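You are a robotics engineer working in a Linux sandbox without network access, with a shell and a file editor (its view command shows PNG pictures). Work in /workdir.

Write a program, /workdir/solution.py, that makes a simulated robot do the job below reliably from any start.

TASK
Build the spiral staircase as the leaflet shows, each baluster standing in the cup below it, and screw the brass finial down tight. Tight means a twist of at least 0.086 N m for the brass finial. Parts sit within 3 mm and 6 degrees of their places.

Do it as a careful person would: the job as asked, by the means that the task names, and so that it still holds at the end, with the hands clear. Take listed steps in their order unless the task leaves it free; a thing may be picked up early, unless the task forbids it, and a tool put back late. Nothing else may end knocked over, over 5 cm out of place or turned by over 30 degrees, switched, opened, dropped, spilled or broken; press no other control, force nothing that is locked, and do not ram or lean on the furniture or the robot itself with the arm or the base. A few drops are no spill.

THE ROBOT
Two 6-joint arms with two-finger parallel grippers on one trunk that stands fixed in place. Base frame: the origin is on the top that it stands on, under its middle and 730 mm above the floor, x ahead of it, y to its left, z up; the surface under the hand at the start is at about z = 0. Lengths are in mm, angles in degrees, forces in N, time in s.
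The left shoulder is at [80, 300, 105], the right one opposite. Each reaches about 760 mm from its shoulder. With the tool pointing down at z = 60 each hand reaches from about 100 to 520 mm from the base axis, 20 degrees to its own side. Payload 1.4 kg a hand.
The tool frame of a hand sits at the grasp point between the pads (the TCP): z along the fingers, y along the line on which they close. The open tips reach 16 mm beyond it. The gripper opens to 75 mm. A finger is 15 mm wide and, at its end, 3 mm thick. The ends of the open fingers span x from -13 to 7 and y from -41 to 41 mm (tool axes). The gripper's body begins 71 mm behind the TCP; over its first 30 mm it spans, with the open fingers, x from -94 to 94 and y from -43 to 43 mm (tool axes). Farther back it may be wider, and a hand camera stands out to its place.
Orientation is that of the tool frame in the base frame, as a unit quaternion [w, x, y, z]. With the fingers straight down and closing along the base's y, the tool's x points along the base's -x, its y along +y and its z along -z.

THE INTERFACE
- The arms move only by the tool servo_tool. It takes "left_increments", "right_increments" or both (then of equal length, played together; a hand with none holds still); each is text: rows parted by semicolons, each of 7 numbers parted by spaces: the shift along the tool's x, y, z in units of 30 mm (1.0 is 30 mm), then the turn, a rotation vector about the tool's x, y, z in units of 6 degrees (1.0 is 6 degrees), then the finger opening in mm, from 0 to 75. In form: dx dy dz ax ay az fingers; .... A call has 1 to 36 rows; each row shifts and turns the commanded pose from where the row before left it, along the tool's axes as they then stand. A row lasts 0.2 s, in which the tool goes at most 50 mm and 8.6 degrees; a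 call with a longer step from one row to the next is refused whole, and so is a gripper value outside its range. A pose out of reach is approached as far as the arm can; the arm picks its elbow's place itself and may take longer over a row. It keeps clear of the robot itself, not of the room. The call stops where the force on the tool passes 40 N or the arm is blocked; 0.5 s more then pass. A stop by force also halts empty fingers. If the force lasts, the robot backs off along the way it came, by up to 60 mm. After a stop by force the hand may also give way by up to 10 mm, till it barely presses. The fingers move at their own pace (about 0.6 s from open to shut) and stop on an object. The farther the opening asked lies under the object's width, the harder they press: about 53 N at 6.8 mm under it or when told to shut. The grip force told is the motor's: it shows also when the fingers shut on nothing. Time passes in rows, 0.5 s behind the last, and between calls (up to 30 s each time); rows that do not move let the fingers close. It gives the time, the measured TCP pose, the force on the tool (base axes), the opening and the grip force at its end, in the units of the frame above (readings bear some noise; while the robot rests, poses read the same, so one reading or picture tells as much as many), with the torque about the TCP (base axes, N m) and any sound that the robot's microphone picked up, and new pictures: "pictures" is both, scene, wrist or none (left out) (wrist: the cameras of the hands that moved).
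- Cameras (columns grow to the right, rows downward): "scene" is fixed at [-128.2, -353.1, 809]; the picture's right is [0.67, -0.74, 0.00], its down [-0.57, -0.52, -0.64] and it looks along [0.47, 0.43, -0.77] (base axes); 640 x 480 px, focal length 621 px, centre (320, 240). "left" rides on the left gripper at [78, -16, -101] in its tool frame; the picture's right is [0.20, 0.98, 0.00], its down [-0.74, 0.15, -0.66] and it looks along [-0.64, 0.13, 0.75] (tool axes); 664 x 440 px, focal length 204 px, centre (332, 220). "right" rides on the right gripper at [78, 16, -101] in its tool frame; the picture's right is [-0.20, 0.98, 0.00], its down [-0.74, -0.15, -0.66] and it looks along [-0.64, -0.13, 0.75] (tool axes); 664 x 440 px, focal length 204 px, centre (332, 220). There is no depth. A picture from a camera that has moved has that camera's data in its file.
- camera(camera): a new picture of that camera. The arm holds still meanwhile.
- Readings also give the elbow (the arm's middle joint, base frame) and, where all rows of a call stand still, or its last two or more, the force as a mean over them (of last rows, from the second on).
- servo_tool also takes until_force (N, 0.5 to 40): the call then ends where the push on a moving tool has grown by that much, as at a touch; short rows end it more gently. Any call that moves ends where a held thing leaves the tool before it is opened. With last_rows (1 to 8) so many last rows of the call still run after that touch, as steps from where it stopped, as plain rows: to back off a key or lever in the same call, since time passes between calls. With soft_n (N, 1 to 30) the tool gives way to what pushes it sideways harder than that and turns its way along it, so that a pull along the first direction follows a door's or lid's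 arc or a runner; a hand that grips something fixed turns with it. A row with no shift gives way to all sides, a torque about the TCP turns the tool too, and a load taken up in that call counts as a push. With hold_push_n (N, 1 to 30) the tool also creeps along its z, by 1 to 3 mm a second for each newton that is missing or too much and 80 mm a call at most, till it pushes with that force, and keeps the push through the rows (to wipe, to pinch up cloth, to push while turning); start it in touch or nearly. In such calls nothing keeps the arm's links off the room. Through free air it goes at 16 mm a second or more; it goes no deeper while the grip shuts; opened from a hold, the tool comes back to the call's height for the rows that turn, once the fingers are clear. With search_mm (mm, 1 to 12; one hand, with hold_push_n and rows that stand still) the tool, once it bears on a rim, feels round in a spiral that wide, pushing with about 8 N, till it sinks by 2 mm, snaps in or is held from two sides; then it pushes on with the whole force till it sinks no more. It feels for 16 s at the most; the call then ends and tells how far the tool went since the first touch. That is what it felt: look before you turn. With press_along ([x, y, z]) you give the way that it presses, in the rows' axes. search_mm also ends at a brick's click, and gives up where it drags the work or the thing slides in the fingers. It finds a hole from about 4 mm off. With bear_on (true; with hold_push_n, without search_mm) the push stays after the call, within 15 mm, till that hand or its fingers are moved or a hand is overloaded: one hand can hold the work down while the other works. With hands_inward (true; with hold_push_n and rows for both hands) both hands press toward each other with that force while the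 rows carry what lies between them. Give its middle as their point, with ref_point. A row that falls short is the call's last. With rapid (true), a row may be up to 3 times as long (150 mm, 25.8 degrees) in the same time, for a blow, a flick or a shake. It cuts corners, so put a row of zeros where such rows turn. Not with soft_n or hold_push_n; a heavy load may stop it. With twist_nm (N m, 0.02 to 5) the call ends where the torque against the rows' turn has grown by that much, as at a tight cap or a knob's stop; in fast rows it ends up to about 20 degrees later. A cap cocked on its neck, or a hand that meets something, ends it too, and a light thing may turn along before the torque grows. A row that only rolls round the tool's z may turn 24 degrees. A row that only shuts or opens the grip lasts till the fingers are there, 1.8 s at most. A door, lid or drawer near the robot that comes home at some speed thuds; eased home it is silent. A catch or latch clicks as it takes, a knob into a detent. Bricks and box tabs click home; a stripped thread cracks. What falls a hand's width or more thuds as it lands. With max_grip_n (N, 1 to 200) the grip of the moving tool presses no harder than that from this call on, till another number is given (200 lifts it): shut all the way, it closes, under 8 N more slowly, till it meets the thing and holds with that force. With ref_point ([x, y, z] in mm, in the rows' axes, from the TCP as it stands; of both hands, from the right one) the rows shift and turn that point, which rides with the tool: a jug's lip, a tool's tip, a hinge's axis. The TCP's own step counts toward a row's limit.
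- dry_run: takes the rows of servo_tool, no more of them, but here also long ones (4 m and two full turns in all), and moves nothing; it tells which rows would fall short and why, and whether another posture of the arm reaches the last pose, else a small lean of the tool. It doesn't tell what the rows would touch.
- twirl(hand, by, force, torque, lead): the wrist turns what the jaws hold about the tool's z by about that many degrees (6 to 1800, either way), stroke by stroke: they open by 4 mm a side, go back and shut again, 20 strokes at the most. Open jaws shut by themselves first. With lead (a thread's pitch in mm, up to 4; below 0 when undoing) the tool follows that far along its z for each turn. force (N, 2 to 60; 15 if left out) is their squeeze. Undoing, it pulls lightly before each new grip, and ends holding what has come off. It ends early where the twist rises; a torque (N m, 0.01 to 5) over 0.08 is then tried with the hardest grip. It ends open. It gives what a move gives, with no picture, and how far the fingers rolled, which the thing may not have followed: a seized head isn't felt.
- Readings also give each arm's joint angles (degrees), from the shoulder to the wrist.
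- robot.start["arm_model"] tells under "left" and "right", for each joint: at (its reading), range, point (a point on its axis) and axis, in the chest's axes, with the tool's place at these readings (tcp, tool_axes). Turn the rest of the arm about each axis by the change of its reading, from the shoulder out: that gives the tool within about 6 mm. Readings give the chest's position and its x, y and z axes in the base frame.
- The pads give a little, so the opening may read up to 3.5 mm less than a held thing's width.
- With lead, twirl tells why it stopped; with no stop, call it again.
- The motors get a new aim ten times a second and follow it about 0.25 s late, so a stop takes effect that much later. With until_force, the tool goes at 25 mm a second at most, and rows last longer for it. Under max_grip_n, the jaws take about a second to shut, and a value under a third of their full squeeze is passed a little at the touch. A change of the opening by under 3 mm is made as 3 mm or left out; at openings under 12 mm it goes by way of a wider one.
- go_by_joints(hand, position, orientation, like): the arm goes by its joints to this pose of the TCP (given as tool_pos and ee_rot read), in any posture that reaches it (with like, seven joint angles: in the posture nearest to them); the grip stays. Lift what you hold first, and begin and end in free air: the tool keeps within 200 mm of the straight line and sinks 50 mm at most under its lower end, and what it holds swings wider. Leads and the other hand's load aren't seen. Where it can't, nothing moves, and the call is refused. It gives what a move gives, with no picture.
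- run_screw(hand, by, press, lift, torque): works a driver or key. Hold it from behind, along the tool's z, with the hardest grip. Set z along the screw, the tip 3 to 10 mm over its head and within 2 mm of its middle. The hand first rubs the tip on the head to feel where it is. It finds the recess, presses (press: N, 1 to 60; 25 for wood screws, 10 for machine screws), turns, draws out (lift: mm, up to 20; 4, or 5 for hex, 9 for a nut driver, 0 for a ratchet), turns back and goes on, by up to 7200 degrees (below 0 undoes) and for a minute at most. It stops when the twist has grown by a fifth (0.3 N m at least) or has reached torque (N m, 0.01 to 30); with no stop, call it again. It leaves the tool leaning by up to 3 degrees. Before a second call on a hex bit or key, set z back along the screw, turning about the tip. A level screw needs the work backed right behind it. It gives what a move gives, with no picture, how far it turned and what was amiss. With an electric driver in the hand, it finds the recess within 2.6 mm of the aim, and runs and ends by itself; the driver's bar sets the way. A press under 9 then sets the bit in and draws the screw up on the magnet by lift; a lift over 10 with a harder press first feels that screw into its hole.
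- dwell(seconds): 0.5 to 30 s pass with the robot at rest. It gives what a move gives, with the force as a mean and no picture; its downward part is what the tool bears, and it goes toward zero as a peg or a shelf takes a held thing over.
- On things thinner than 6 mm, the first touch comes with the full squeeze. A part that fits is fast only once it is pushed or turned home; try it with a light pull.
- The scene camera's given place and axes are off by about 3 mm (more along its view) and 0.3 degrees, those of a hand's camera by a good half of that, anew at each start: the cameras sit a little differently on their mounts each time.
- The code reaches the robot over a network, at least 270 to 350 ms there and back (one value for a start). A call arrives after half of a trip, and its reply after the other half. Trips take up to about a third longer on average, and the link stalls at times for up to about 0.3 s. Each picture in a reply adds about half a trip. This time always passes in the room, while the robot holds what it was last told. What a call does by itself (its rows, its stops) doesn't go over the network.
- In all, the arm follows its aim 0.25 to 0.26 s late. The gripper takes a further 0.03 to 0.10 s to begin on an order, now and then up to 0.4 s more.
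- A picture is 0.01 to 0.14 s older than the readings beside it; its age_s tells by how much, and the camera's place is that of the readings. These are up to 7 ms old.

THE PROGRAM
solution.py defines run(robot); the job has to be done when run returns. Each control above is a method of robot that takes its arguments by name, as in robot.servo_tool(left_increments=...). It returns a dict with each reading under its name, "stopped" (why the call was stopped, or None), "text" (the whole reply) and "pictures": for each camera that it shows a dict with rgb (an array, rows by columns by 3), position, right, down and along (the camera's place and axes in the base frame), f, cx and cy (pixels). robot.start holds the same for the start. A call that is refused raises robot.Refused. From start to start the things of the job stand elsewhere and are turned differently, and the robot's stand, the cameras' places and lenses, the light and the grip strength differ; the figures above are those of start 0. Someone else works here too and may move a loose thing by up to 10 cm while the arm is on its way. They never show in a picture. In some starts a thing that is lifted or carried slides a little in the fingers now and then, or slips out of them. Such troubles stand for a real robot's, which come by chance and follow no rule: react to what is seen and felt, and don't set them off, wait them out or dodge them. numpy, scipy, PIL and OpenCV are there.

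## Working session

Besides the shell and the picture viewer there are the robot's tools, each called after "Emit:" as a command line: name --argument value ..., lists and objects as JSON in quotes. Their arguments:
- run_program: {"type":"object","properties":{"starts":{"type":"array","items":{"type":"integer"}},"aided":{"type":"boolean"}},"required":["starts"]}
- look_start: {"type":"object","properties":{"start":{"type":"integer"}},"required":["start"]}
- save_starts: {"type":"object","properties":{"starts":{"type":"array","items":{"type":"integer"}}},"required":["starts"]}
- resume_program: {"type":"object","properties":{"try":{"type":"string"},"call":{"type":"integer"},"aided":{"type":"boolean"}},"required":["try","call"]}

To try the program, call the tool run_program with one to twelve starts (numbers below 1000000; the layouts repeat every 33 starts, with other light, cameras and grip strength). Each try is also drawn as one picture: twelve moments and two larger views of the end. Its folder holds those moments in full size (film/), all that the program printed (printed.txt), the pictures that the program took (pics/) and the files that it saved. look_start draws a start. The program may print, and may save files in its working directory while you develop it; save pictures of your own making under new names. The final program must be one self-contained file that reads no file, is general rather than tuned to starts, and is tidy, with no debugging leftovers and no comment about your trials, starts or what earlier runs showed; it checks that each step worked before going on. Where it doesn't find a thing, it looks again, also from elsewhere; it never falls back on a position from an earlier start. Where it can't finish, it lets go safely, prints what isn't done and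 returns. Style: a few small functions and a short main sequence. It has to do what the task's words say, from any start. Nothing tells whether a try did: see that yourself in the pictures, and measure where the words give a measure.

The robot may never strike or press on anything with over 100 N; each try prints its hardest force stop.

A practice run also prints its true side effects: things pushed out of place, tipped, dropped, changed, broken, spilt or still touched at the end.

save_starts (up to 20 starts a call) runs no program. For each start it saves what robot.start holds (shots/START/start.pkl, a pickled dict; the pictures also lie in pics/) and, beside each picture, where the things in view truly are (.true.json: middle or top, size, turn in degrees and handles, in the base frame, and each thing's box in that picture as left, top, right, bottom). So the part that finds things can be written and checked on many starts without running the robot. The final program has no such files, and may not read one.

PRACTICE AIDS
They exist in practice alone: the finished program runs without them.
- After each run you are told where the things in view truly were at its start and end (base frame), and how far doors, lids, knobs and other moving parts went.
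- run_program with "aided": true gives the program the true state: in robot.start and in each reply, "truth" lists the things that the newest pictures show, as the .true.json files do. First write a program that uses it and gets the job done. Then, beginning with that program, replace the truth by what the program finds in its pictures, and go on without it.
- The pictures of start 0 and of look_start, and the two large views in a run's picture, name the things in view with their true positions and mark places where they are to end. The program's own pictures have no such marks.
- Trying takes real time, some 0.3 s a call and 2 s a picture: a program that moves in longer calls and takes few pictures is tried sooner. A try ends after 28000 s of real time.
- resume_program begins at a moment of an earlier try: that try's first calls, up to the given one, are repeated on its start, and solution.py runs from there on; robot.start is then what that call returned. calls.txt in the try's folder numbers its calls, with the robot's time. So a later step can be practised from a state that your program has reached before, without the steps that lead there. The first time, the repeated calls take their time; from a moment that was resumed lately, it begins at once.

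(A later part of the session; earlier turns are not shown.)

```bash
cd /workdir; cat src/h_work.py
```

```text
# ---------------------------------------------------------------- taking and putting down

SQUEEZE = 40.0


def hiders(parts, pose):
    """The solids of those parts that stand near enough to a pose to hide what is there."""
    return [(part.kind.solids, part.pose) for part in parts if norm((part.pose - pose)[:3, 3]) < 130]


def across(view, prior, pose):
    """The pose, put as far from the camera as the prior: one view does not tell how far off a round thing is."""
    ray = unit(pose[:3, 3] - view.eye)
    return shift(*ray * (ray @ (prior - pose)[:3, 3])) @ pose


def in_hand(arm, view, edges):
    """The pose of the held part, by its edges in a view."""
    doubt = [2.5, 1.5, 2.5, 1.5, 0.4 if arm.load.kind is FINIAL else 2.5, 1.5]
    hand = fuse([(view, 0, (place(arm.grasp, edges[0]), *edges[1:]))], [arm.pose()], [doubt])[0]
    return across(view, arm.pose() @ arm.grasp, hand @ arm.grasp) if arm.load.kind.round else hand @ arm.grasp


def trace_load(arm, view, others):
    """Fits the held part's outline, also where the part has slid or turned in the fingers."""
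    def best(motions):
        fits = [trace(view, kind.solids, arm.pose() @ motion @ arm.load.pose, [2, 2, 2, 3, 3, 3], 8, others) for motion in motions]
        return max(fits, key=lambda fit: fit[1])

    kind, axis = arm.load.kind, arm.load.pose[:3, 2]
    slides = [shift(*by * axis) for by in (-5, 5)]
    turns = [turn(*by * round_) for round_ in (axis, np.eye(3)[1]) for by in (-30, -20, -10, 10, 20, 30)]
    found = best([np.eye(4)])
    for motions, gain in ((slides, 0.06), (turns, 0.12)):
        if found[1] < kind.share and (moved := best(motions))[1] > max(found[1] + gain, kind.share):
            found = moved
            arm.load.pose = arm.grasp = inv(arm.pose()) @ (across(view, arm.pose() @ arm.load.pose, moved[0]) if kind.round else moved[0])
            arm.rehold()
    return found


def sink(arm, by):
    """Corrects how far off the held part is, where it shows higher by so much than a touch tells."""
    ray = unit((arm.load.pose - arm.mount)[:3, 3])
    slope = arm.pose()[2, :3] @ ray
    arm.load.pose = arm.grasp = shift(*-ray * by * slope / max(slope ** 2, 0.15)) @ arm.load.pose


def refit(room, arm, part, close=False):
    """Corrects the pose of a loose part by a look from the hand, only a little if that is close. Tells whether it is there."""
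    view, others = arm.look(), hiders(without(room.parts, part), part.pose)
    doubt = [3, 3, 0.2, 0.3, 0.3, 3] if part.lying() else [3, 3, 1.5, 2, 2, 3]
    fits = [trace(view, part.kind.at_rest, guess, doubt, 5 if close else 13, others) for guess in either_way(part.kind, part.pose)]
    pose, share, _ = fits[-1] if fits[-1][1] > fits[0][1] + (0.2 if close else 0.07) else fits[0]
    if close and (room.over_base(part) or (part.kind.round and not part.lying())):
        pose = across(view, part.pose, pose)
    there = share > part.kind.share - 0.15
    part.pose = pose if there else part.pose
    return there


def approach(room, arm, part, grip):
    """Brings the open fingers round a part, looking at it on the way."""
    arm.grip(grip.opening)
    axis = part.pose[:3, 2]
    far = room.comfort(arm, [backed(part.pose @ grip.pose, distance) for distance in (60, 80)]).min() > 10
    room.travel(arm, arm.solve(backed(part.pose @ grip.pose, 80 if far else STANDOFF)))
    part.lost = not refit(room, arm, part)
    if part.lost:
        raise Trouble(f"the {part.kind.name} is not where it was")
    for distance in (STANDOFF, 10, 0)[not far:]:
        if axis @ part.pose[:3, 2] < 0:
            raise Trouble(f"the {part.kind.name} lies the other way round")
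        arm.reach(backed(part.pose @ grip.pose, distance), max(distance / 4, 2))
        if distance:
            refit(room, arm, part, True)


def take(room, arm, part, grip, threaded=False):
    """Picks a part up and measures how it lies in the fingers."""
    room.failures[grip] += 1
    approach(room, arm, part, grip)
    goal = arm.goal()
    if part.lying():  # fingertips on the table tell how deep it lies between them
        arm.tremble(arm.line(shift(z=-4 - arm.tips(goal)) @ goal, 2))
        goal = shift(z=arm.tips(arm.pose()) + part.kind.rests[1][2, 3] - part.middle()[2]) @ goal
    arm.grasp = shift(*(inv(arm.pose()) @ goal)[:3, 3] * [1, 0, 1]) @ inv(grip.held.pose)
    arm.grip(0, SQUEEZE)
    room.loose.remove(part)
    arm.load, arm.hold, arm.threaded, arm.mishaps = Part(part.kind, arm.grasp), grip.held, threaded, 0
    arm.tremble(arm.line(shift(z=LOW if threaded else LIFT / 2) @ arm.goal(), 2.5))
    if not threaded:
        arm.settle(arm.line(shift(z=LIFT / 2) @ arm.goal()))
    view, expected = arm.look(), arm.pose() @ arm.load.pose
    _, share, edges = trace_load(arm, view, hiders(room.parts, expected))
    if share < part.kind.share - 0.08:
        arm.mishaps += 1
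        raise Trouble(f"the {part.kind.name} lies askew in the fingers")
    arm.load.pose = arm.grasp = inv(arm.pose()) @ in_hand(arm, view, edges)
    if part.lying():
        sink(arm, (arm.pose() @ arm.load.pose - expected)[2, 3])
    room.failures[grip] -= 1


def back_off(arm):
    """Draws the hand back and up, as far as the joints allow."""
    path = arm.solve(between(arm.goal(), backed(arm.goal(), STANDOFF)))
    arm.settle(path[slack(path) > -6])


def let_go(room, arm):
    """Opens the fingers and backs off. The part is among the loose ones again."""
    part, arm.load, arm.threaded = Part(arm.load.kind, arm.pose() @ arm.load.pose), None, False
    room.loose.append(part)
    arm.grip(arm.hold.opening)
    back_off(arm)
    return part


def put_down(room, arm, pose):
    """Lays the held part on the table."""
    goal = pose @ inv(arm.load.pose)
    goal[2, 3] -= place(pose, arm.load.kind.corners)[:, 2].min()
    room.travel(arm, arm.solve(shift(z=45) @ goal))
    arm.reach(shift(z=10) @ goal)
    arm.tremble(arm.line(shift(z=-1) @ goal, 2))
    part = let_go(room, arm)
    part.topple()
    part.lost = not refit(room, arm, part)


def restage(room, arm, part, grip, pose):
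    """Moves a part to where the left hand can do better with it."""
    take(room, arm, part, grip)
    put_down(room, arm, pose)


def set_aside(room, arm):
    """Lays the held part on a free place of the table."""
    _, _, pose = Plan(room, arm.load.kind, room.parts).best_place(arm, [arm.hold], [0], room.parts)
    if pose is None:
        raise Trouble(f"there is no place for the {arm.load.kind.name}")
    put_down(room, arm, pose)


# ---------------------------------------------------------------- bringing a part to its seat

def outlines(room, part, below):
    """Corrects a part's pose by a look from the left hand. Gives the view, its edges, and pose and edges of a part below it."""
    left, hold = room.left, room.left.hold
    view, near = left.look(), hiders(without(without(room.parts, below), part), part.pose)
    behind = [*near, (below.kind.solids, below.pose)]
    pose, share, edges = trace_load(left, view, behind) if left.load else trace(view, part.kind.solids, part.pose, [2] * 6, 8, behind)
    if left.hold is not hold:
        raise Trouble(f"the {part.kind.name} has turned in the fingers")
    mark, mark_share, mark_edges = trace(view, below.kind.seated, below.pose, [2, 2, 1, 0.1, 0.1, 2], 10,
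                                         [*near, (part.kind.solids, pose)])
    part.lost = share < 0.3
    if part.lost:
        raise Trouble(f"the {part.kind.name} is not where it should be")
    part.pose = in_hand(left, view, edges) if left.load else pose
    return view, edges, *((mark, mark_edges) if mark_share > 0.3 else (below.pose, None))


def sight_entry(room, part):
    """Looks at a part near the pole's tip and corrects its pose. Gives its seat as it shows from there."""
    (seat, entry), tip = room.next_seat(part.kind), room.base @ shift(z=POLE)
    rod = Kind("pole", 0, [post((0, 0, 0), 2.8, -min(110, entry), 0, BRASS)], [(0, 0, 0, 3)])
    mark = room.built[-1] if part.kind is FINIAL else Part(rod, tip)
    view, _, found, edges = outlines(room, part, mark)
    if edges is None or len(edges[0]) < 20:
        return sight(room, part, False)
    return shift(*(across(view, tip, found @ inv(mark.pose) @ tip) - tip)[:3, 3]) @ seat


def sight(room, part, threaded):
    """Looks at a part near its seat and corrects its pose and the base's. Gives the seat as it shows from there."""
    (seat, entry), below = room.next_seat(part.kind), room.built[-1 if len(room.built) > 2 else 0]
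    view, edges, mark, mark_edges = outlines(room, part, below)
    tiles = tile_edges(view, mark @ inv(below.pose) @ room.base)
    off, height, angle = standing(mark @ inv(below.pose) @ seat, part.pose)
    threaded = threaded or (off < 6 and height < entry - 1)
    room.built[0].lost = not threaded and mark_edges is None
    if room.built[0].lost:
        raise Trouble("the base is not where it should be")
    sightings = [(view, index, found) for index, found in enumerate((tiles, mark_edges, edges)[:2 + threaded]) if found is not None]
    if sightings:
        poses = [room.base, below.pose, seat @ shift(z=height) @ turn(z=angle)]
        doubts = [[2, 2, 1, 0.3, 0.3, 2], [0.1, 0.1, 0.1, 0.2, 0.2, 0.1 if below.kind is BASE else 2], [0.3, 0.3, 3, 2, 2, 3]]
        base, mark, pose = fuse(sightings, poses, doubts, stacked=3)
        part.pose, seat = pose if threaded else part.pose, mark @ inv(below.pose) @ seat
        room.move_base(levelled(base))
    return seat


def sight_load(room, at_entry=False):
    """Looks how the held part lies in the left hand. Gives its seat, and how it stands to that."""
    left = room.left
    part = Part(left.load.kind, left.pose() @ left.load.pose)
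    seat = sight_entry(room, part) if at_entry else sight(room, part, left.threaded)
    left.load.pose = inv(left.pose()) @ part.pose
    return seat, standing(seat, part.pose)


def over(arm, seat, height, angle):
    """The tool pose that holds the load at some height and turn over its seat."""
    return seat @ shift(z=height) @ turn(z=angle) @ inv(arm.load.pose)


def touch_down(room, plan, angle):
    """Stands the newel post on the tiles, or the sleeve's or the finial's rim on the pole's tip, beside its place.

    Level with what it stands on, it shows how far off it is."""
    left, on_pole = room.left, plan.kind is not NEWEL
    seat, hover = sight_load(room, on_pole)[0], plan.entry + HOVER
    level, aside, bearings = (plan.entry, 5.5, (90, -90)) if on_pole else (0, 17, (60, 90, 120, -60, -90, -120))
    spots = [seat @ shift(*polar(aside, angle + by, 0)) for by in bearings]
    spot = max((spot for spot in spots if abs((inv(room.base) @ spot)[:2, 3]).max() < 68),
               key=lambda spot: room.comfort(left, over(left, spot, level, angle)))
    left.reach(over(left, spot, hover, angle))
    free = left.lag()
    for depth in (5, 9, 13, 17):
        left.tremble(left.line(over(left, spot, level - depth, angle), 2))
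        if left.lag() > free + 4:
            _, (_, height, _) = sight_load(room, on_pole)
            sink(left, np.clip(height - level, -8, 8))
            break
    left.settle(left.line(over(left, spot, hover, angle)))
    left.reach(over(left, room.next_seat(plan.kind)[0], hover, angle))


def thread(room, plan, angle):
    """Sets the held part over the pole's tip or into its socket, trying nearer and farther if it does not go on."""
    left, depth, on_pole = room.left, max(plan.entry - 11, plan.kind.proud - 3), plan.kind is not NEWEL
    hover = over(left, plan.seat, plan.entry + HOVER, angle)
    room.travel(left, left.solve(shift(z=18 * (room.comfort(left, shift(z=18) @ hover) > 3)) @ hover))
    left.trim()
    left.reach(hover)
    if plan.kind.round:
        touch_down(room, plan, angle)
    away = unit((plan.seat - left.pose() @ left.mount)[:3, 3] * [1, 1, 0])
    for farther in (0, 2, -2, 3.5, -3.5, 0):
        for look in range(3):
            seat = shift(*farther * away) @ sight_load(room, on_pole)[0]
            if look and standing(seat, left.pose() @ left.load.pose)[0] < 1:
                break
            left.reach(over(left, seat, plan.entry + 5, angle), 1.2)
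        left.tremble(left.line(over(left, seat, depth, angle), 1))
        seat, (off, height, _) = sight_load(room, on_pole)
        if off < 6 and -4 < height < depth + 5:
            left.threaded, left.mishaps = True, 0
            return depth
        left.reach(shift(z=plan.entry + 8 - depth) @ left.goal())
    room.built[0].lost = True
    raise Trouble(f"the {plan.kind.name} does not go on")


def lower(room, seat, way):
    """Carries the held part along the pole through (height, turn) steps.

    A bore that drags bends the arm upward and then jams, so the part leans against that, and anew wherever it binds."""
    left, done, outward = room.left, 0, turn(z=bearing(seat[:3, 3] - room.left.root))
    offset = (inv(seat) @ left.pose() @ left.load.pose)[:2, 3]
    steps = [step for start, end in zip(way, way[1:])
             for step in np.linspace(start, end, int(max(abs(end - start) / [4, 3])) + 2)[1:]]

    def poses(stretch, lean):
        return [about(place(seat, (0, 0, height + 8)), turn(*place(outward, (*lean, 0)) * min(height / 25, 1)))
                @ over(left, seat @ shift(*offset * min(height / max(way[0, 0], 25), 1)), height, angle) for height, angle in stretch]

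    for tries, lean in enumerate([(0, 0.7), (0, 1.6), (1.2, 1.2), (-1.2, 1.2), (0, 2.5), (2, 0.5), (-2, 0.5), (0, -0.5)]):
        if tries:
            left.tremble(left.line(poses([steps[done]], lean)[0], 4))
        while done < len(steps):
            left.follow(shaken(left.rows(poses((steps + steps[-1:] * 3)[done:done + 4], lean))))
            if left.lag() > 8:
                break
            done += 4
        else:
            return left.settle()
        done = int(np.clip(done + 2 - left.lag() // 4, 0, len(steps) - 1))
    left.tremble(left.line(poses([steps[done]], (0, 0))[0], 4))
    raise Trouble(f"the {left.load.kind.name} sticks on the pole")


def set_home(room, angle):
    """Sets the held part down from just over its seat. At a turn of zero, the baluster's foot feels for its cup."""
    left, kind = room.left, room.left.load.kind
    for _ in range(3):
        seat, (_, _, now) = sight_load(room)
        turned = standing(seat, left.goal() @ left.load.pose)[2] + np.clip(wrap(angle - now), -8, 8)
        if kind.round or abs(now - angle) < 2.5:
            break
        left.settle(left.line(over(left, seat, LOW, turned)))
    feel = 0 if angle or kind.round else 1.2
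    ahead, behind = (over(left, seat, kind.proud - 2.5, turned + aside) for aside in (feel, -feel))
    left.tremble(left.rows([*between(left.goal(), ahead, 1), *between(ahead, behind, 0.5)]))


def accept(room, part, seat):
    """Counts a part as built if its bore and, on a tread or the landing, the baluster's foot are in their places."""
    kind, first = part.kind, len(room.built) == 2
    sag = np.eye(4) if kind.round else about((0, 0, RISE / 2), turn(-1, 0.3) if first else turn(-0.3, 1.9))
    (off, height, angle), tilt = standing(seat, part.pose), (inv(seat @ sag) @ part.pose)[2]
    in_cup = tilt[2] > 0.996 if kind.round else abs(angle) < 3.9 and REACH * tilt[0] + height / 2 < 1.8
    if off < (5.5 if kind.round else 3) and -3.5 < height < kind.proud + 3.5 and in_cup:
        room.loose.remove(part)
        room.built.append(Part(kind, room.next_seat(kind)[0] @ sag))
    return part not in room.loose


def install(room, plan):
    """Brings the held part from anywhere down to its seat, or as near to it as this grip allows."""
    left, begun = room.left, room.left.threaded
    if begun and left.mishaps:
        sight_load(room)
    cost, way = plan.way_on()
    if begun:
        way = np.vstack([standing(plan.seat, left.pose() @ left.load.pose)[1:], *([way] if cost < np.inf else [])])
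    elif cost == np.inf or left.mishaps > 1 + 2 * plan.kind.round:
        return set_aside(room, left)
    else:
        way = np.minimum(way, [thread(room, plan, way[0, 1]), np.inf])
    if plan.kind not in (NEWEL, FINIAL):
        lower(room, room.next_seat(plan.kind)[0], np.vstack([way, (LOW, way[-1, 1])]))
    if plan.kind not in (NEWEL, FINIAL) or begun:
        set_home(room, way[-1, 1])
    part = let_go(room, left)
    accept(room, part, sight(room, part, True))


def advance(room, kind):
    """Takes the next step toward having a part of this kind in its place. One that lies on the base comes first."""
    for arm in room.arms:
        arm.rehold()
    if room.right.load:
        set_aside(room, room.right)
    room.park(room.right)
    parts = [part for part in room.loose if part.kind is kind]
    begun = [part for part in parts if room.over_base(part)][:1]
    if not (parts or room.left.load):
        return search(room, kind, room.base[:3, 3])
    if begun and kind.round and accept(room, begun[0], room.next_seat(kind)[0]):
        return
    for room.margin in MARGINS:
        plan = Plan(room, kind, [part for part in room.parts if part not in begun])
        if room.left.load:
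            if plan.way_on()[0] < np.inf:
                return install(room, plan)
        elif pick := plan.best_pick(begun or parts):
            return take(room, room.left, *pick, plan.threaded(pick[0].pose))
        elif plan.possible() and not (begun and plan.threaded(begun[0].pose)):
            room.park(room.left)
            if move := plan.best_restaging(begun or parts):
                return restage(room, *move)
    if not room.left.load:
        parts[room.dice.integers(len(parts))].lost = True
        raise Trouble(f"neither hand can get at the next {kind.name}")
    install(room, plan)


# ---------------------------------------------------------------- screwing the finial down

TWIST = 0.15  # N m at which a stroke ends
WRENCH = tool((0, 0, 13), 0, 56) @ shift(z=-7)  # the tool's pose in the frame of the finial's seat


def orbit(room):
    """The tool poses of the longest clockwise stroke round the finial that is clear."""
    left, centre = room.left, room.built[-1].pose[:3, 3]
    poses = shift(*centre) @ joint_turns(2, bearing(centre - left.root) + np.arange(57, -58, -6)) @ WRENCH
    clear = room.comfort(left, [poses, backed(poses, STANDOFF)], opening=34, parts=room.built[:-1]).min(0) > MARGINS[0]
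    poses = max((poses[run][clear[run]] for run in np.split(np.arange(len(poses)), np.flatnonzero(~clear))), key=len)
    if len(poses) < 6:
        raise Trouble("there is no room to turn the finial")
    return poses


def find_axis(room):
    """Looks at the finial from both ends of the stroke. Gives the gap that is left under it."""
    left, poses, (sleeve, finial), sightings = room.left, backed(orbit(room), STANDOFF), room.built[-2:], []
    left.hold = FINIAL.grips[0]
    left.grip(34)
    room.travel(left, left.solve(poses[-1]))
    for path in (poses[-1:], poses[::-1]):
        left.settle(left.rows(path))
        view = left.look()
        for index, part in enumerate((finial, sleeve)):
            pose = part.pose @ shift(z=3 * (part is finial))
            _, share, edges = trace(view, part.kind.solids, pose, [4, 4, 3, 0.1, 0.1, 1], 12, hiders(without(room.built, part), pose))
            if share > 0.3:
                sightings.append((view, index, edges))
    if sum(index == 0 for _, index, _ in sightings) < 2:
        room.built[0].lost = True
        raise Trouble("the finial is not where it should be")
    top, below = fuse(sightings, [finial.pose @ shift(z=3), sleeve.pose], [[5, 5, 3, 0.1, 0.1, 1]] * 2, [0.5, 0.5, 0.5, 0.1, 0.1, 0.1])
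    room.move_base(shift(*(top - finial.pose)[:2, 3]) @ room.base)
    return (top - below)[2, 3] - SLEEVE.height


def stroke(arm, poses):
    """Grips the finial, turns it through the poses and lets go. Tells whether the twist has ended the turn."""
    arm.grip(0, 45)
    if not arm.holding():
        raise Trouble("the fingers have missed the finial")
    path = np.array(arm.rows(shift(z=-1) @ poses))
    try:
        arm.follow((path[1:] + 0.8 * FRICTION * np.clip(np.diff(path, axis=0) / 0.3, -1, 1))[:7], twist_nm=TWIST)
    except Trouble:
        if "torque" not in (arm.reply["stopped"] or ""):
            raise
        arm.droop, droop = np.zeros(6), arm.droop
        arm.grip(34)
        arm.anchor()
        arm.droop = droop
        return True
    arm.follow(shaken([*path[7:], path[-1], path[-1]]))
    arm.grip(34)
    return False


def tighten(room):
    """Screws the finial down until two strokes in a row end at the twist, with no gap left under it."""
    left, stops = room.left, 0
    for _ in range(16):
        gap = find_axis(room)
        if stops >= 2 and gap < 2.5:
            return
        poses, stops = orbit(room), 0
        left.reach(poses[0])
        for _ in range(5):
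            stops = stops + 1 if stroke(left, poses) else 0
            here = np.argmin(norm(left.solve(poses) - left.aim, axis=1))
            left.settle(left.rows(poses[here::-1]))
            if stops >= 2:
                break
        back_off(left)
    raise Trouble("the finial does not get tight")


def untwist(room):
    """Turns the landing, and by their balusters the treads, back against the way in which the finial drags them."""
    left, landing, others = room.left, room.built[-3], without(room.built, room.built[-3])
    costs = access(room, left, LANDING, landing.pose @ joint_turns(2, [-5, 5]), LANDING.grips, others, 0).sum(0)
    if costs.min() == np.inf:
        raise Trouble("the landing is out of reach")
    grip = LANDING.grips[costs.argmin()]
    approach(room, left, landing, grip)
    left.grip(0, 15)
    left.tremble(left.line(about(room.base[:3, 3], turn(z=8)) @ left.goal(), 1.5))
    left.grip(grip.opening)
    back_off(left)
    refit(room, left, landing, True)
```

```bash
cd /workdir; cat src/b_vision.py
```

```text
# ---------------------------------------------------------------- pictures

GREEN, BRASS, WOOD, FREE = range(4)  # layers of a picture


def shades(rgb):
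    """For green and for brass, a value that is low on a part and higher beside it."""
    red, green, blue = np.moveaxis(rgb, -1, 0)
    return np.stack([red, 255 * (blue + 4) / (red + green + 8)], -1)


def tints(rgb):
    """The shades, made independent of how bright the light is."""
    values = np.log(shades(rgb) + 8) * np.float32([0.7, 1.3])
    values[..., GREEN] += 1.5 * np.log((rgb[..., 0] + 8) / (rgb[..., 1] + 8))
    return values


class View:
    """A picture together with the pose of the camera that took it."""

    def __init__(self, picture, pose=None, hand=()):
        self.rgb, self.hand = np.ascontiguousarray(picture["rgb"], np.uint8), hand
        self.focal, self.centre = picture["f"], np.array([picture["cx"], picture["cy"]]) - 0.5
        self.pose = camera_pose(picture) if pose is None else pose

    @cached_property
    def marks(self):
        """How much each pixel stands out as green or brass, looks like wood, and is left free by the hand."""
        red, green, blue = np.moveaxis(np.float32(self.rgb) + 8, -1, 0)
        dark, brass, tinged = (cv2.morphologyEx(blur(image, 0.5), cv2.MORPH_BLACKHAT, np.ones((35, 35)))
                               for image in (*np.moveaxis(tints(np.float32(self.rgb)), -1, 0), np.log(red / green)))
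        marks = np.clip(np.dstack([np.minimum(dark / 1.3, tinged / 0.3), brass - 0.4]), 0, 1)
        marks = blur(0.5 * (marks + cv2.dilate(marks, np.ones((3, 3)))), 0.8)
        marks = np.dstack([marks, np.clip(np.log(red / blue), 0, 0.55), np.ones_like(red)])
        for solids, pose in self.hand:
            for solid in solids:
                corners = np.clip(self.project(place(pose, solid.corners)), -9999, 9999).astype(np.int32)
                cv2.fillConvexPoly(marks, cv2.convexHull(corners), (0, 0, 0, 0))
        return np.uint8(255 * marks)

    def marks_at(self, points):
        return sample(self.marks, self.project(points)) / 255

    @property
    def eye(self):
        return self.pose[:3, 3]

    def project(self, points):
        local = (points - self.eye) @ self.pose[:3, :3]
        return local[..., :2] / np.maximum(local[..., 2:], 1e-3) * self.focal + self.centre

    def inside(self, pixels, margin=3):
        return ((pixels > margin) & (pixels < np.array(self.rgb.shape[1::-1]) - 1 - margin)).all(-1)

    def on_level(self, pixels, level):
        """Where the pixels' rays meet the x-y plane of a pose."""
        rays = np.c_[(pixels - self.centre) / self.focal, np.ones(len(pixels))] @ self.pose[:3, :3].T
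        drop = np.minimum(rays @ level[:3, 2], -1e-3)
        return self.eye + rays * ((level[:3, 3] - self.eye) @ level[:3, 2] / drop)[:, None]


def camera_pose(picture):
    u, _, vt = np.linalg.svd(np.array([picture["right"], picture["down"], picture["along"]]).T)
    pose = shift(*picture["position"])
    pose[:3, :3] = u @ vt
    return pose


def sample(image, pixels):
    """Bilinear values of an image at any array of pixels; zero outside."""
    flat = np.clip(pixels.reshape(-1, 2), -9, 9999).astype(np.float32)
    grid = np.resize(flat, (len(flat) // 1000 + 1, 1000, 2))
    values = np.float32(cv2.remap(image, grid, None, cv2.INTER_LINEAR))
    return values.reshape(-1, *image.shape[2:])[:len(flat)].reshape(pixels.shape[:-1] + image.shape[2:])


def blur(image, sigma):
    return cv2.GaussianBlur(image, (0, 0), sigma)


def align(view, pose, points, pixels, normals, prior, doubt, scale, colours=None):
    """Moves a pose so that its points project onto the lines through the pixels.

    doubt: how far the pose may be from the prior, as (x, y, z, turn x, turn y, turn z).
    An outline may show a little wider or narrower than it is, by a halo for each of its colours."""
    weights, halo = np.diag((0.25 / np.r_[doubt, 0.5, 0.7]) ** 2), np.zeros(2)
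    kinds = np.zeros((len(points), 2)) if colours is None else np.eye(2)[colours]
    for _ in range(5):
        world = place(pose, points)
        local = (world - view.eye) @ view.pose[:3, :3]
        miss = ((view.project(world) - pixels) * normals).sum(1) + kinds @ halo
        slope = np.c_[normals, -(normals * local[:, :2]).sum(1) / local[:, 2]] * (view.focal / local[:, 2:])
        slope = slope @ view.pose[:3, :3].T
        slope = np.c_[slope, np.radians(np.cross(world - pose[:3, 3], slope)), kinds]
        trust = slope.T / (1 + (miss / scale) ** 2) ** 2
        away = np.r_[pose[:3, 3] - prior[:3, 3], rotation(pose @ inv(prior)), halo]
        step = -np.linalg.solve(trust @ slope + weights, trust @ miss + weights @ away)
        pose = shift(*step[:3]) @ about(pose[:3, 3], turn(*step[3:6])) @ pose
        halo += step[6:]
    return pose, miss


# ---------------------------------------------------------------- the tiled base (origin: foot of the pole)

TILE, DECK, POLE = 19.5, 14.0, 204.0


def lattice(half):
    i, j = np.mgrid[-half:half + 1, -half:half + 1].reshape(2, -1)
    return np.c_[i, j, 0 * i] * TILE


def tile_corners(view):
    """Pixels where two red and two white tiles meet."""
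    red, grey, blue = cv2.split(np.float32(view.rgb))
    smooth = blur(np.log(grey + 10), 1.2)
    xx, yy, xy = (cv2.Sobel(smooth, cv2.CV_32F, *order) for order in ((2, 0), (0, 2), (1, 1)))
    saddle = xy ** 2 - xx * yy
    peaks = (saddle == cv2.dilate(saddle, np.ones((5, 5)))) & (saddle > 0.006)
    redness = blur((red - 2 * grey + blue) / (red + grey + blue + 20), 1)
    colourful = cv2.morphologyEx(redness, cv2.MORPH_GRADIENT, np.ones((9, 9))) > 0.022
    pixels = np.argwhere(peaks & colourful)[:, ::-1].astype(np.float32)
    pixels = pixels[view.inside(pixels, 5)]
    if not len(pixels):
        return pixels
    pixels = cv2.cornerSubPix(grey, pixels.reshape(-1, 1, 2).copy(), (3, 3), (-1, -1), (3, 30, 0.01)).reshape(-1, 2)
    angles = np.arange(16) * np.pi / 8
    ring = sample(smooth, pixels[:, None] + 3 * np.c_[np.cos(angles), np.sin(angles)])
    symmetric = (ring[:, :8] - ring[:, 8:]).std(1) < 0.6 * ring.std(1)
    return pixels[symmetric & (sample(saddle, pixels) > 0.6 * ring.var(1))]


def match_tiles(view, corners, pose, grid, radii):
    """Fits a pose to the tile corners, spreading from its origin; also tells which grid points agree."""
    prior, agree = pose, np.zeros(len(grid), bool)
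    for radius, scale in radii:
        gaps = norm(place(inv(pose), view.on_level(corners, pose))[None] - grid[:, None], axis=2)
        near = (gaps.min(1) < 0.3 * TILE) & (norm(grid, axis=1) < radius * TILE)
        if near.sum() < 4:
            break
        pose, miss = align(view, pose, grid[near].repeat(2, 0), corners[gaps.argmin(1)[near]].repeat(2, 0),
                           np.tile(np.eye(2), (near.sum(), 1)), prior, [8, 8, 8, 2, 2, 2], scale)
        agree[:] = False
        agree[near] = norm(miss.reshape(-1, 2), axis=1) < 0.5
    return pose, agree


def track_base(view, expected):
    """The base's pose as a view shows it near where it is expected, and how many corners agree."""
    corners = tile_corners(view)
    if len(corners) < 4:
        return expected, 0
    pose, agree = match_tiles(view, corners, expected, lattice(3), [(5, 4), (5, 1.5), (5, 0.6), (5, 0.4)])
    return pose, agree.sum()


def tile_edges(view, expected):
    """The tiles near where they are expected, in the form in which `trace` gives edges; or None."""
    pose, count = track_base(view, expected)
    points, normals = lattice(2).repeat(4, 0), np.tile([[1, 0], [0, 1], [-1, 0], [0, -1]], (25, 1))
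    return (points, view.project(place(pose, points)), normals, GREEN) if count >= 10 else None


def tiles_on(view, corners, level):
    """The poses of the base that tile corners near a level allow, and how many of the corners agree."""
    ground = place(inv(level), view.on_level(corners, level))
    offsets = ground[None] - ground[:, None]
    neighbours = abs(norm(offsets, axis=2) - TILE) < 3.5
    yaws = (np.exp(4j * np.arctan2(offsets[..., 1], offsets[..., 0])) * neighbours).sum(1)
    ranks = norm(place(level, ground) - view.eye, axis=1) - 30 * abs(yaws)
    for seed in sorted(np.flatnonzero(abs(yaws) > 2.6), key=lambda i: ranks[i])[:9:2]:
        pose = level @ shift(*ground[seed]) @ turn(z=np.degrees(np.angle(yaws[seed])) / 4)
        pose, agree = match_tiles(view, corners, pose, lattice(6), [(1.5, 4), (2.5, 2), (3.5, 1.5), (5, 1), (9, 1), (9, 0.5)])
        counts = np.lib.stride_tricks.sliding_window_view(agree.reshape(13, 13), (7, 7)).sum((2, 3)).ravel()
        if counts.max() >= 12:
            even, odd = (sample(view.rgb, view.project(place(pose, lattice(6)[::2][agree[::2]] + [5, side, 0])))[:, 1]
                         for side in (5, -5))
            return [pose @ shift(*lattice(3)[i]) @ turn(z=90 * (i + (np.median(even - odd) < 0)) + half)
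                    for i in np.flatnonzero(counts == counts.max()) for half in (0, 180)], counts.max()
    return [], 0


def base_guesses(view):
    """The same for a view whose camera may look a little higher or lower than is thought."""
    corners, aside = tile_corners(view), unit(np.cross((0, 0, 1), view.pose[:3, 2]))
    levels = (about(view.eye, turn(*pitch * aside)) @ shift(z=DECK) for pitch in (0, 3.5, -3.5))
    return max((tiles_on(view, corners, level) for level in levels), key=lambda guesses: guesses[1])


# ---------------------------------------------------------------- solids and their outlines

class Solid:
    """The convex hull of some points. Without a colour it only hides what lies behind it."""

    def __init__(self, points, colour=None):
        hull = ConvexHull(np.vstack([np.reshape(group, (-1, 3)) for group in points]))
        self.colour, self.facets, self.corners = colour, hull.equations, hull.points[hull.vertices]
        self.planes = np.unique(hull.equations.round(5), axis=0)
        self.pairs = np.c_[np.arange(len(hull.simplices)).repeat(3), hull.neighbors.ravel()]
        self.edges = hull.points[hull.simplices[:, [[1, 2], [0, 2], [0, 1]]].reshape(-1, 2)]

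    def outline(self, eye):
        """Points along the silhouette seen from eye, and their outward normals."""
        facing = self.facets @ np.append(eye, 1) > 0
        starts, ends = np.moveaxis(self.edges[facing[self.pairs[:, 0]] & ~facing[self.pairs[:, 1]]], 1, 0)
        normals = unit(np.cross(ends - starts, starts - eye))
        normals *= np.sign(((starts - self.corners.mean(0)) * normals).sum(1))[:, None]
        lengths = norm(np.cross(ends - starts, unit(starts - eye)), axis=1)
        total = np.cumsum(lengths)
        marks = np.arange(0.7, total[-1], np.clip(norm(eye) / 100, 1.5, 2.5)) if len(total) else total
        edge = np.searchsorted(total, marks)
        return ends[edge] + (starts - ends)[edge] * ((total[edge] - marks) / lengths[edge])[:, None], normals[edge]

    def hides(self, eye, points, margin):
        """Which points lie behind the solid or, if it is dark green, in front of it too."""
        rate = (points - eye) @ self.planes[:, :3].T
        time = (margin - self.planes @ np.append(eye, 1)) / np.where(abs(rate) < 1e-9, 1e-9, rate)
        enter, leave = np.where(rate < 0, time, 0).max(1), np.where(rate >= 0, time, 9).min(1)
        return (enter < leave) & ((enter < 1) | (self.colour == GREEN))


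def ring(radius, z, centre=(0, 0, 0)):
    count = 24 if radius > 4 else 12
    return np.array([polar(radius * (1 + 3.3 / count ** 2), 360 * i / count, z) for i in range(count)]) + centre


def post(centre, radius, bottom, top, colour=GREEN):
    return Solid([ring(radius, bottom, centre), ring(radius, top, centre)], colour)


def bar(start, end, radius):
    way = np.subtract(end, start)
    frame = shift(*start) @ turn(z=bearing(way)) @ turn(y=np.degrees(np.arccos(unit(way)[2])))
    return Solid(place(frame, [ring(radius, 0), ring(radius, norm(way))]), GREEN)


def ball(centre, radius, colour):
    heights = np.sin(np.radians(np.arange(-80, 81, 20)))
    return Solid([ring(radius * np.sqrt(1 - h * h), radius * h, centre) for h in heights], colour)


def box(xs, ys, zs, colour=None, pose=np.eye(4)):
    return Solid(place(pose, [(x, y, z) for x in xs for y in ys for z in zs]), colour)


def outline(eye, solids, pose, others=()):
    """The visible silhouette of a part in its own frame: points, normals and colours."""
    local, rows = place(inv(pose), eye), []
    for index, solid in enumerate(solids):
        if solid.colour is not None:
            points, normals = solid.outline(local)
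            rows.append(np.c_[points, normals, np.full((len(points), 2), (solid.colour, index))])
    rows = np.vstack(rows)
    for index, solid in enumerate(solids):
        rows = rows[~solid.hides(local, rows[:, :3], -0.2 if solid.colour is None else 0.7) | (rows[:, 7] == index)]
    for other_solids, other_pose in others:
        for solid in other_solids:
            rows = rows[~solid.hides(place(inv(other_pose), eye), place(inv(other_pose) @ pose, rows[:, :3]), 1.5)]
    return rows[:, :3], rows[:, 3:6], rows[:, 6].astype(int)


def image_normals(view, pose, points, normals):
    """Where outline points show in the picture, and the outward direction there."""
    world, normals = place(pose, points), normals @ pose[:3, :3].T
    return view.project(world), unit(normals @ view.pose[:3, :2])


def edge_support(view, pixels, outward, colours):
    """How well the picture turns from the part's colour to another across each outline point."""
    inner, outer = (tints(sample(view.rgb, pixels + side * outward)) for side in (-1.1, 1.1))
    rise = np.where(colours == GREEN, outer[..., 0] - inner[..., 0], outer[..., 1] - inner[..., 1])
    return np.clip(rise / 0.4, -0.5, 1) * view.inside(pixels)


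def slide(view, pose, points, normals, colours, reach, doubt):
    """Shifts a pose across the line of sight, by up to reach mm, and turns it to where its outline fits best."""
    middle = place(pose, points.mean(0))
    sight, arms = middle - view.eye, place(pose, points) - middle
    across, outward = unit(np.cross(sight, view.pose[:3, 1])), image_normals(view, pose, points, normals)[1]
    steps = np.arange(-1, 1.001, 1 / np.ceil(reach * view.focal / (sight @ view.pose[:3, 2]) / 1.2)) * reach
    moves = np.stack(np.meshgrid(steps, steps), -1).reshape(-1, 2) @ [across, unit(np.cross(sight, across))]
    moves, dice = np.c_[moves, 0 * moves], np.random.default_rng(0)
    for size in (1, 0.7, 0.5, 0.3, 0):
        moved = middle + arms + moves[:, None, :3] + np.cross(np.radians(moves[:, None, 3:]), arms)
        support = edge_support(view, view.project(moved), outward, colours).mean(1)
        best = moves[np.argsort(0.04 * ((moves / np.r_[[reach] * 3, doubt[3:]] / [1, 1, 1, 3, 3, 3]) ** 2).sum(1) - support)[:12]]
        moves = np.vstack([best, best.repeat(30, 0) + dice.normal(0, size, (360, 6)) * np.r_[0.8, 0.8, 0.8, doubt[3:]]])
    return shift(*best[0, :3]) @ about(middle, turn(*best[0, 3:])) @ pose


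def find_edges(view, pixels, outward, colours, reach):
    """For each outline point, the nearest step from dark to bright along its normal."""
    steps = np.arange(-reach - 0.75, reach + 0.76, 0.25)
    line = pixels[:, None] + outward[:, None] * steps[:, None]
    tangent = outward[:, None, ::-1] * [1, -1]
    profile = sum(shades(sample(view.rgb, line + tangent * aside)) for aside in (-0.7, 0, 0.7)) / 3
    profile = profile[np.arange(len(pixels)), :, colours]
    rise = profile[:, 6:] - profile[:, :-6]
    contrast, steps = rise / (profile[:, 6:] + profile[:, :-6] + 12), steps[3:-3]
    peak = np.argmax(np.minimum(contrast, 0.15 + 0.4 * contrast) * np.exp(-0.5 * (steps / reach) ** 2), 1)
    weight = np.where(abs(steps - steps[peak][:, None]) < 1.1, np.maximum(rise, 0) ** 3, 0)
    found = pixels + outward * (weight @ steps / (weight.sum(1) + 1e-6))[:, None]
    return found, (contrast[np.arange(len(pixels)), peak] > 0.08) & view.inside(pixels, reach + 1)


def trace(view, solids, pose, doubt, reach=0, others=()):
    """Fits a part's outline in one view: its pose, the share of the outline found, and the edges found."""
    prior, others = pose, [*others, *view.hand]
    for stage, search in enumerate((3, 2.5, 2, 1.5, 1.5, 1.2)):
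        if stage % 2 == 0:
            points, normals, colours = outline(view.eye, solids, pose, others)
            if view.inside(view.project(place(pose, points))).sum() < 8:
                return prior, 0.0, None
        if stage == 0 and reach:
            pose = slide(view, pose, points, normals, colours, reach, doubt)
        pixels, outward = image_normals(view, pose, points, normals)
        found, used = find_edges(view, pixels, outward, colours, search)
        edges = points[used], found[used], outward[used], colours[used]
        pose, miss = align(view, pose, *edges[:3], prior, doubt, 0.6 * search, edges[3])
    share = (abs(miss) < 0.5).sum() / max(view.inside(pixels).sum(), 0.6 * len(points))
    return pose, share, [column[abs(miss) < 1] for column in edges]


def fuse(sightings, poses, doubts, camera_doubt=(2.5, 2.5, 2.5, 0.3, 0.3, 0.3), stacked=1):
    """Poses that agree best with (view, number of the pose, edges) sightings. The first view sets the frame.

    Of the first `stacked` poses, each rides on the one before it."""
    views = list(dict.fromkeys(view for view, _, _ in sightings))
    spread = np.r_[np.ravel(doubts), np.tile(camera_doubt, len(views) - 1), np.tile([0.5, 0.7], len(sightings))]

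    def moved(pose, by):
        return pose @ shift(*by[:3]) @ turn(*by[3:])

    def placed(steps):
        result = [moved(pose, by) for pose, by in zip(poses, steps.reshape(-1, 6))]
        for i in range(1, stacked):
            result[i] = result[i - 1] @ inv(poses[i - 1]) @ result[i]
        return result

    def misses(x):
        steps, turns, halos = np.split(x * spread, [6 * len(poses), -2 * len(sightings)])
        errors = [np.eye(4), *(moved(view.pose, by) @ inv(view.pose) for view, by in zip(views[1:], turns.reshape(-1, 6)))]
        now = placed(steps)
        found = [((view.project(place(errors[views.index(view)] @ now[i], points)) - pixels) * normals).sum(1) + halo[colours]
                 for (view, i, (points, pixels, normals, colours)), halo in zip(sightings, halos.reshape(-1, 2))]
        return np.r_[np.arcsinh(np.concatenate(found) / 0.4) * 0.6, x]

    return placed((least_squares(misses, 0 * spread, method="lm", max_nfev=12 * len(spread)).x * spread)[:6 * len(poses)])
```

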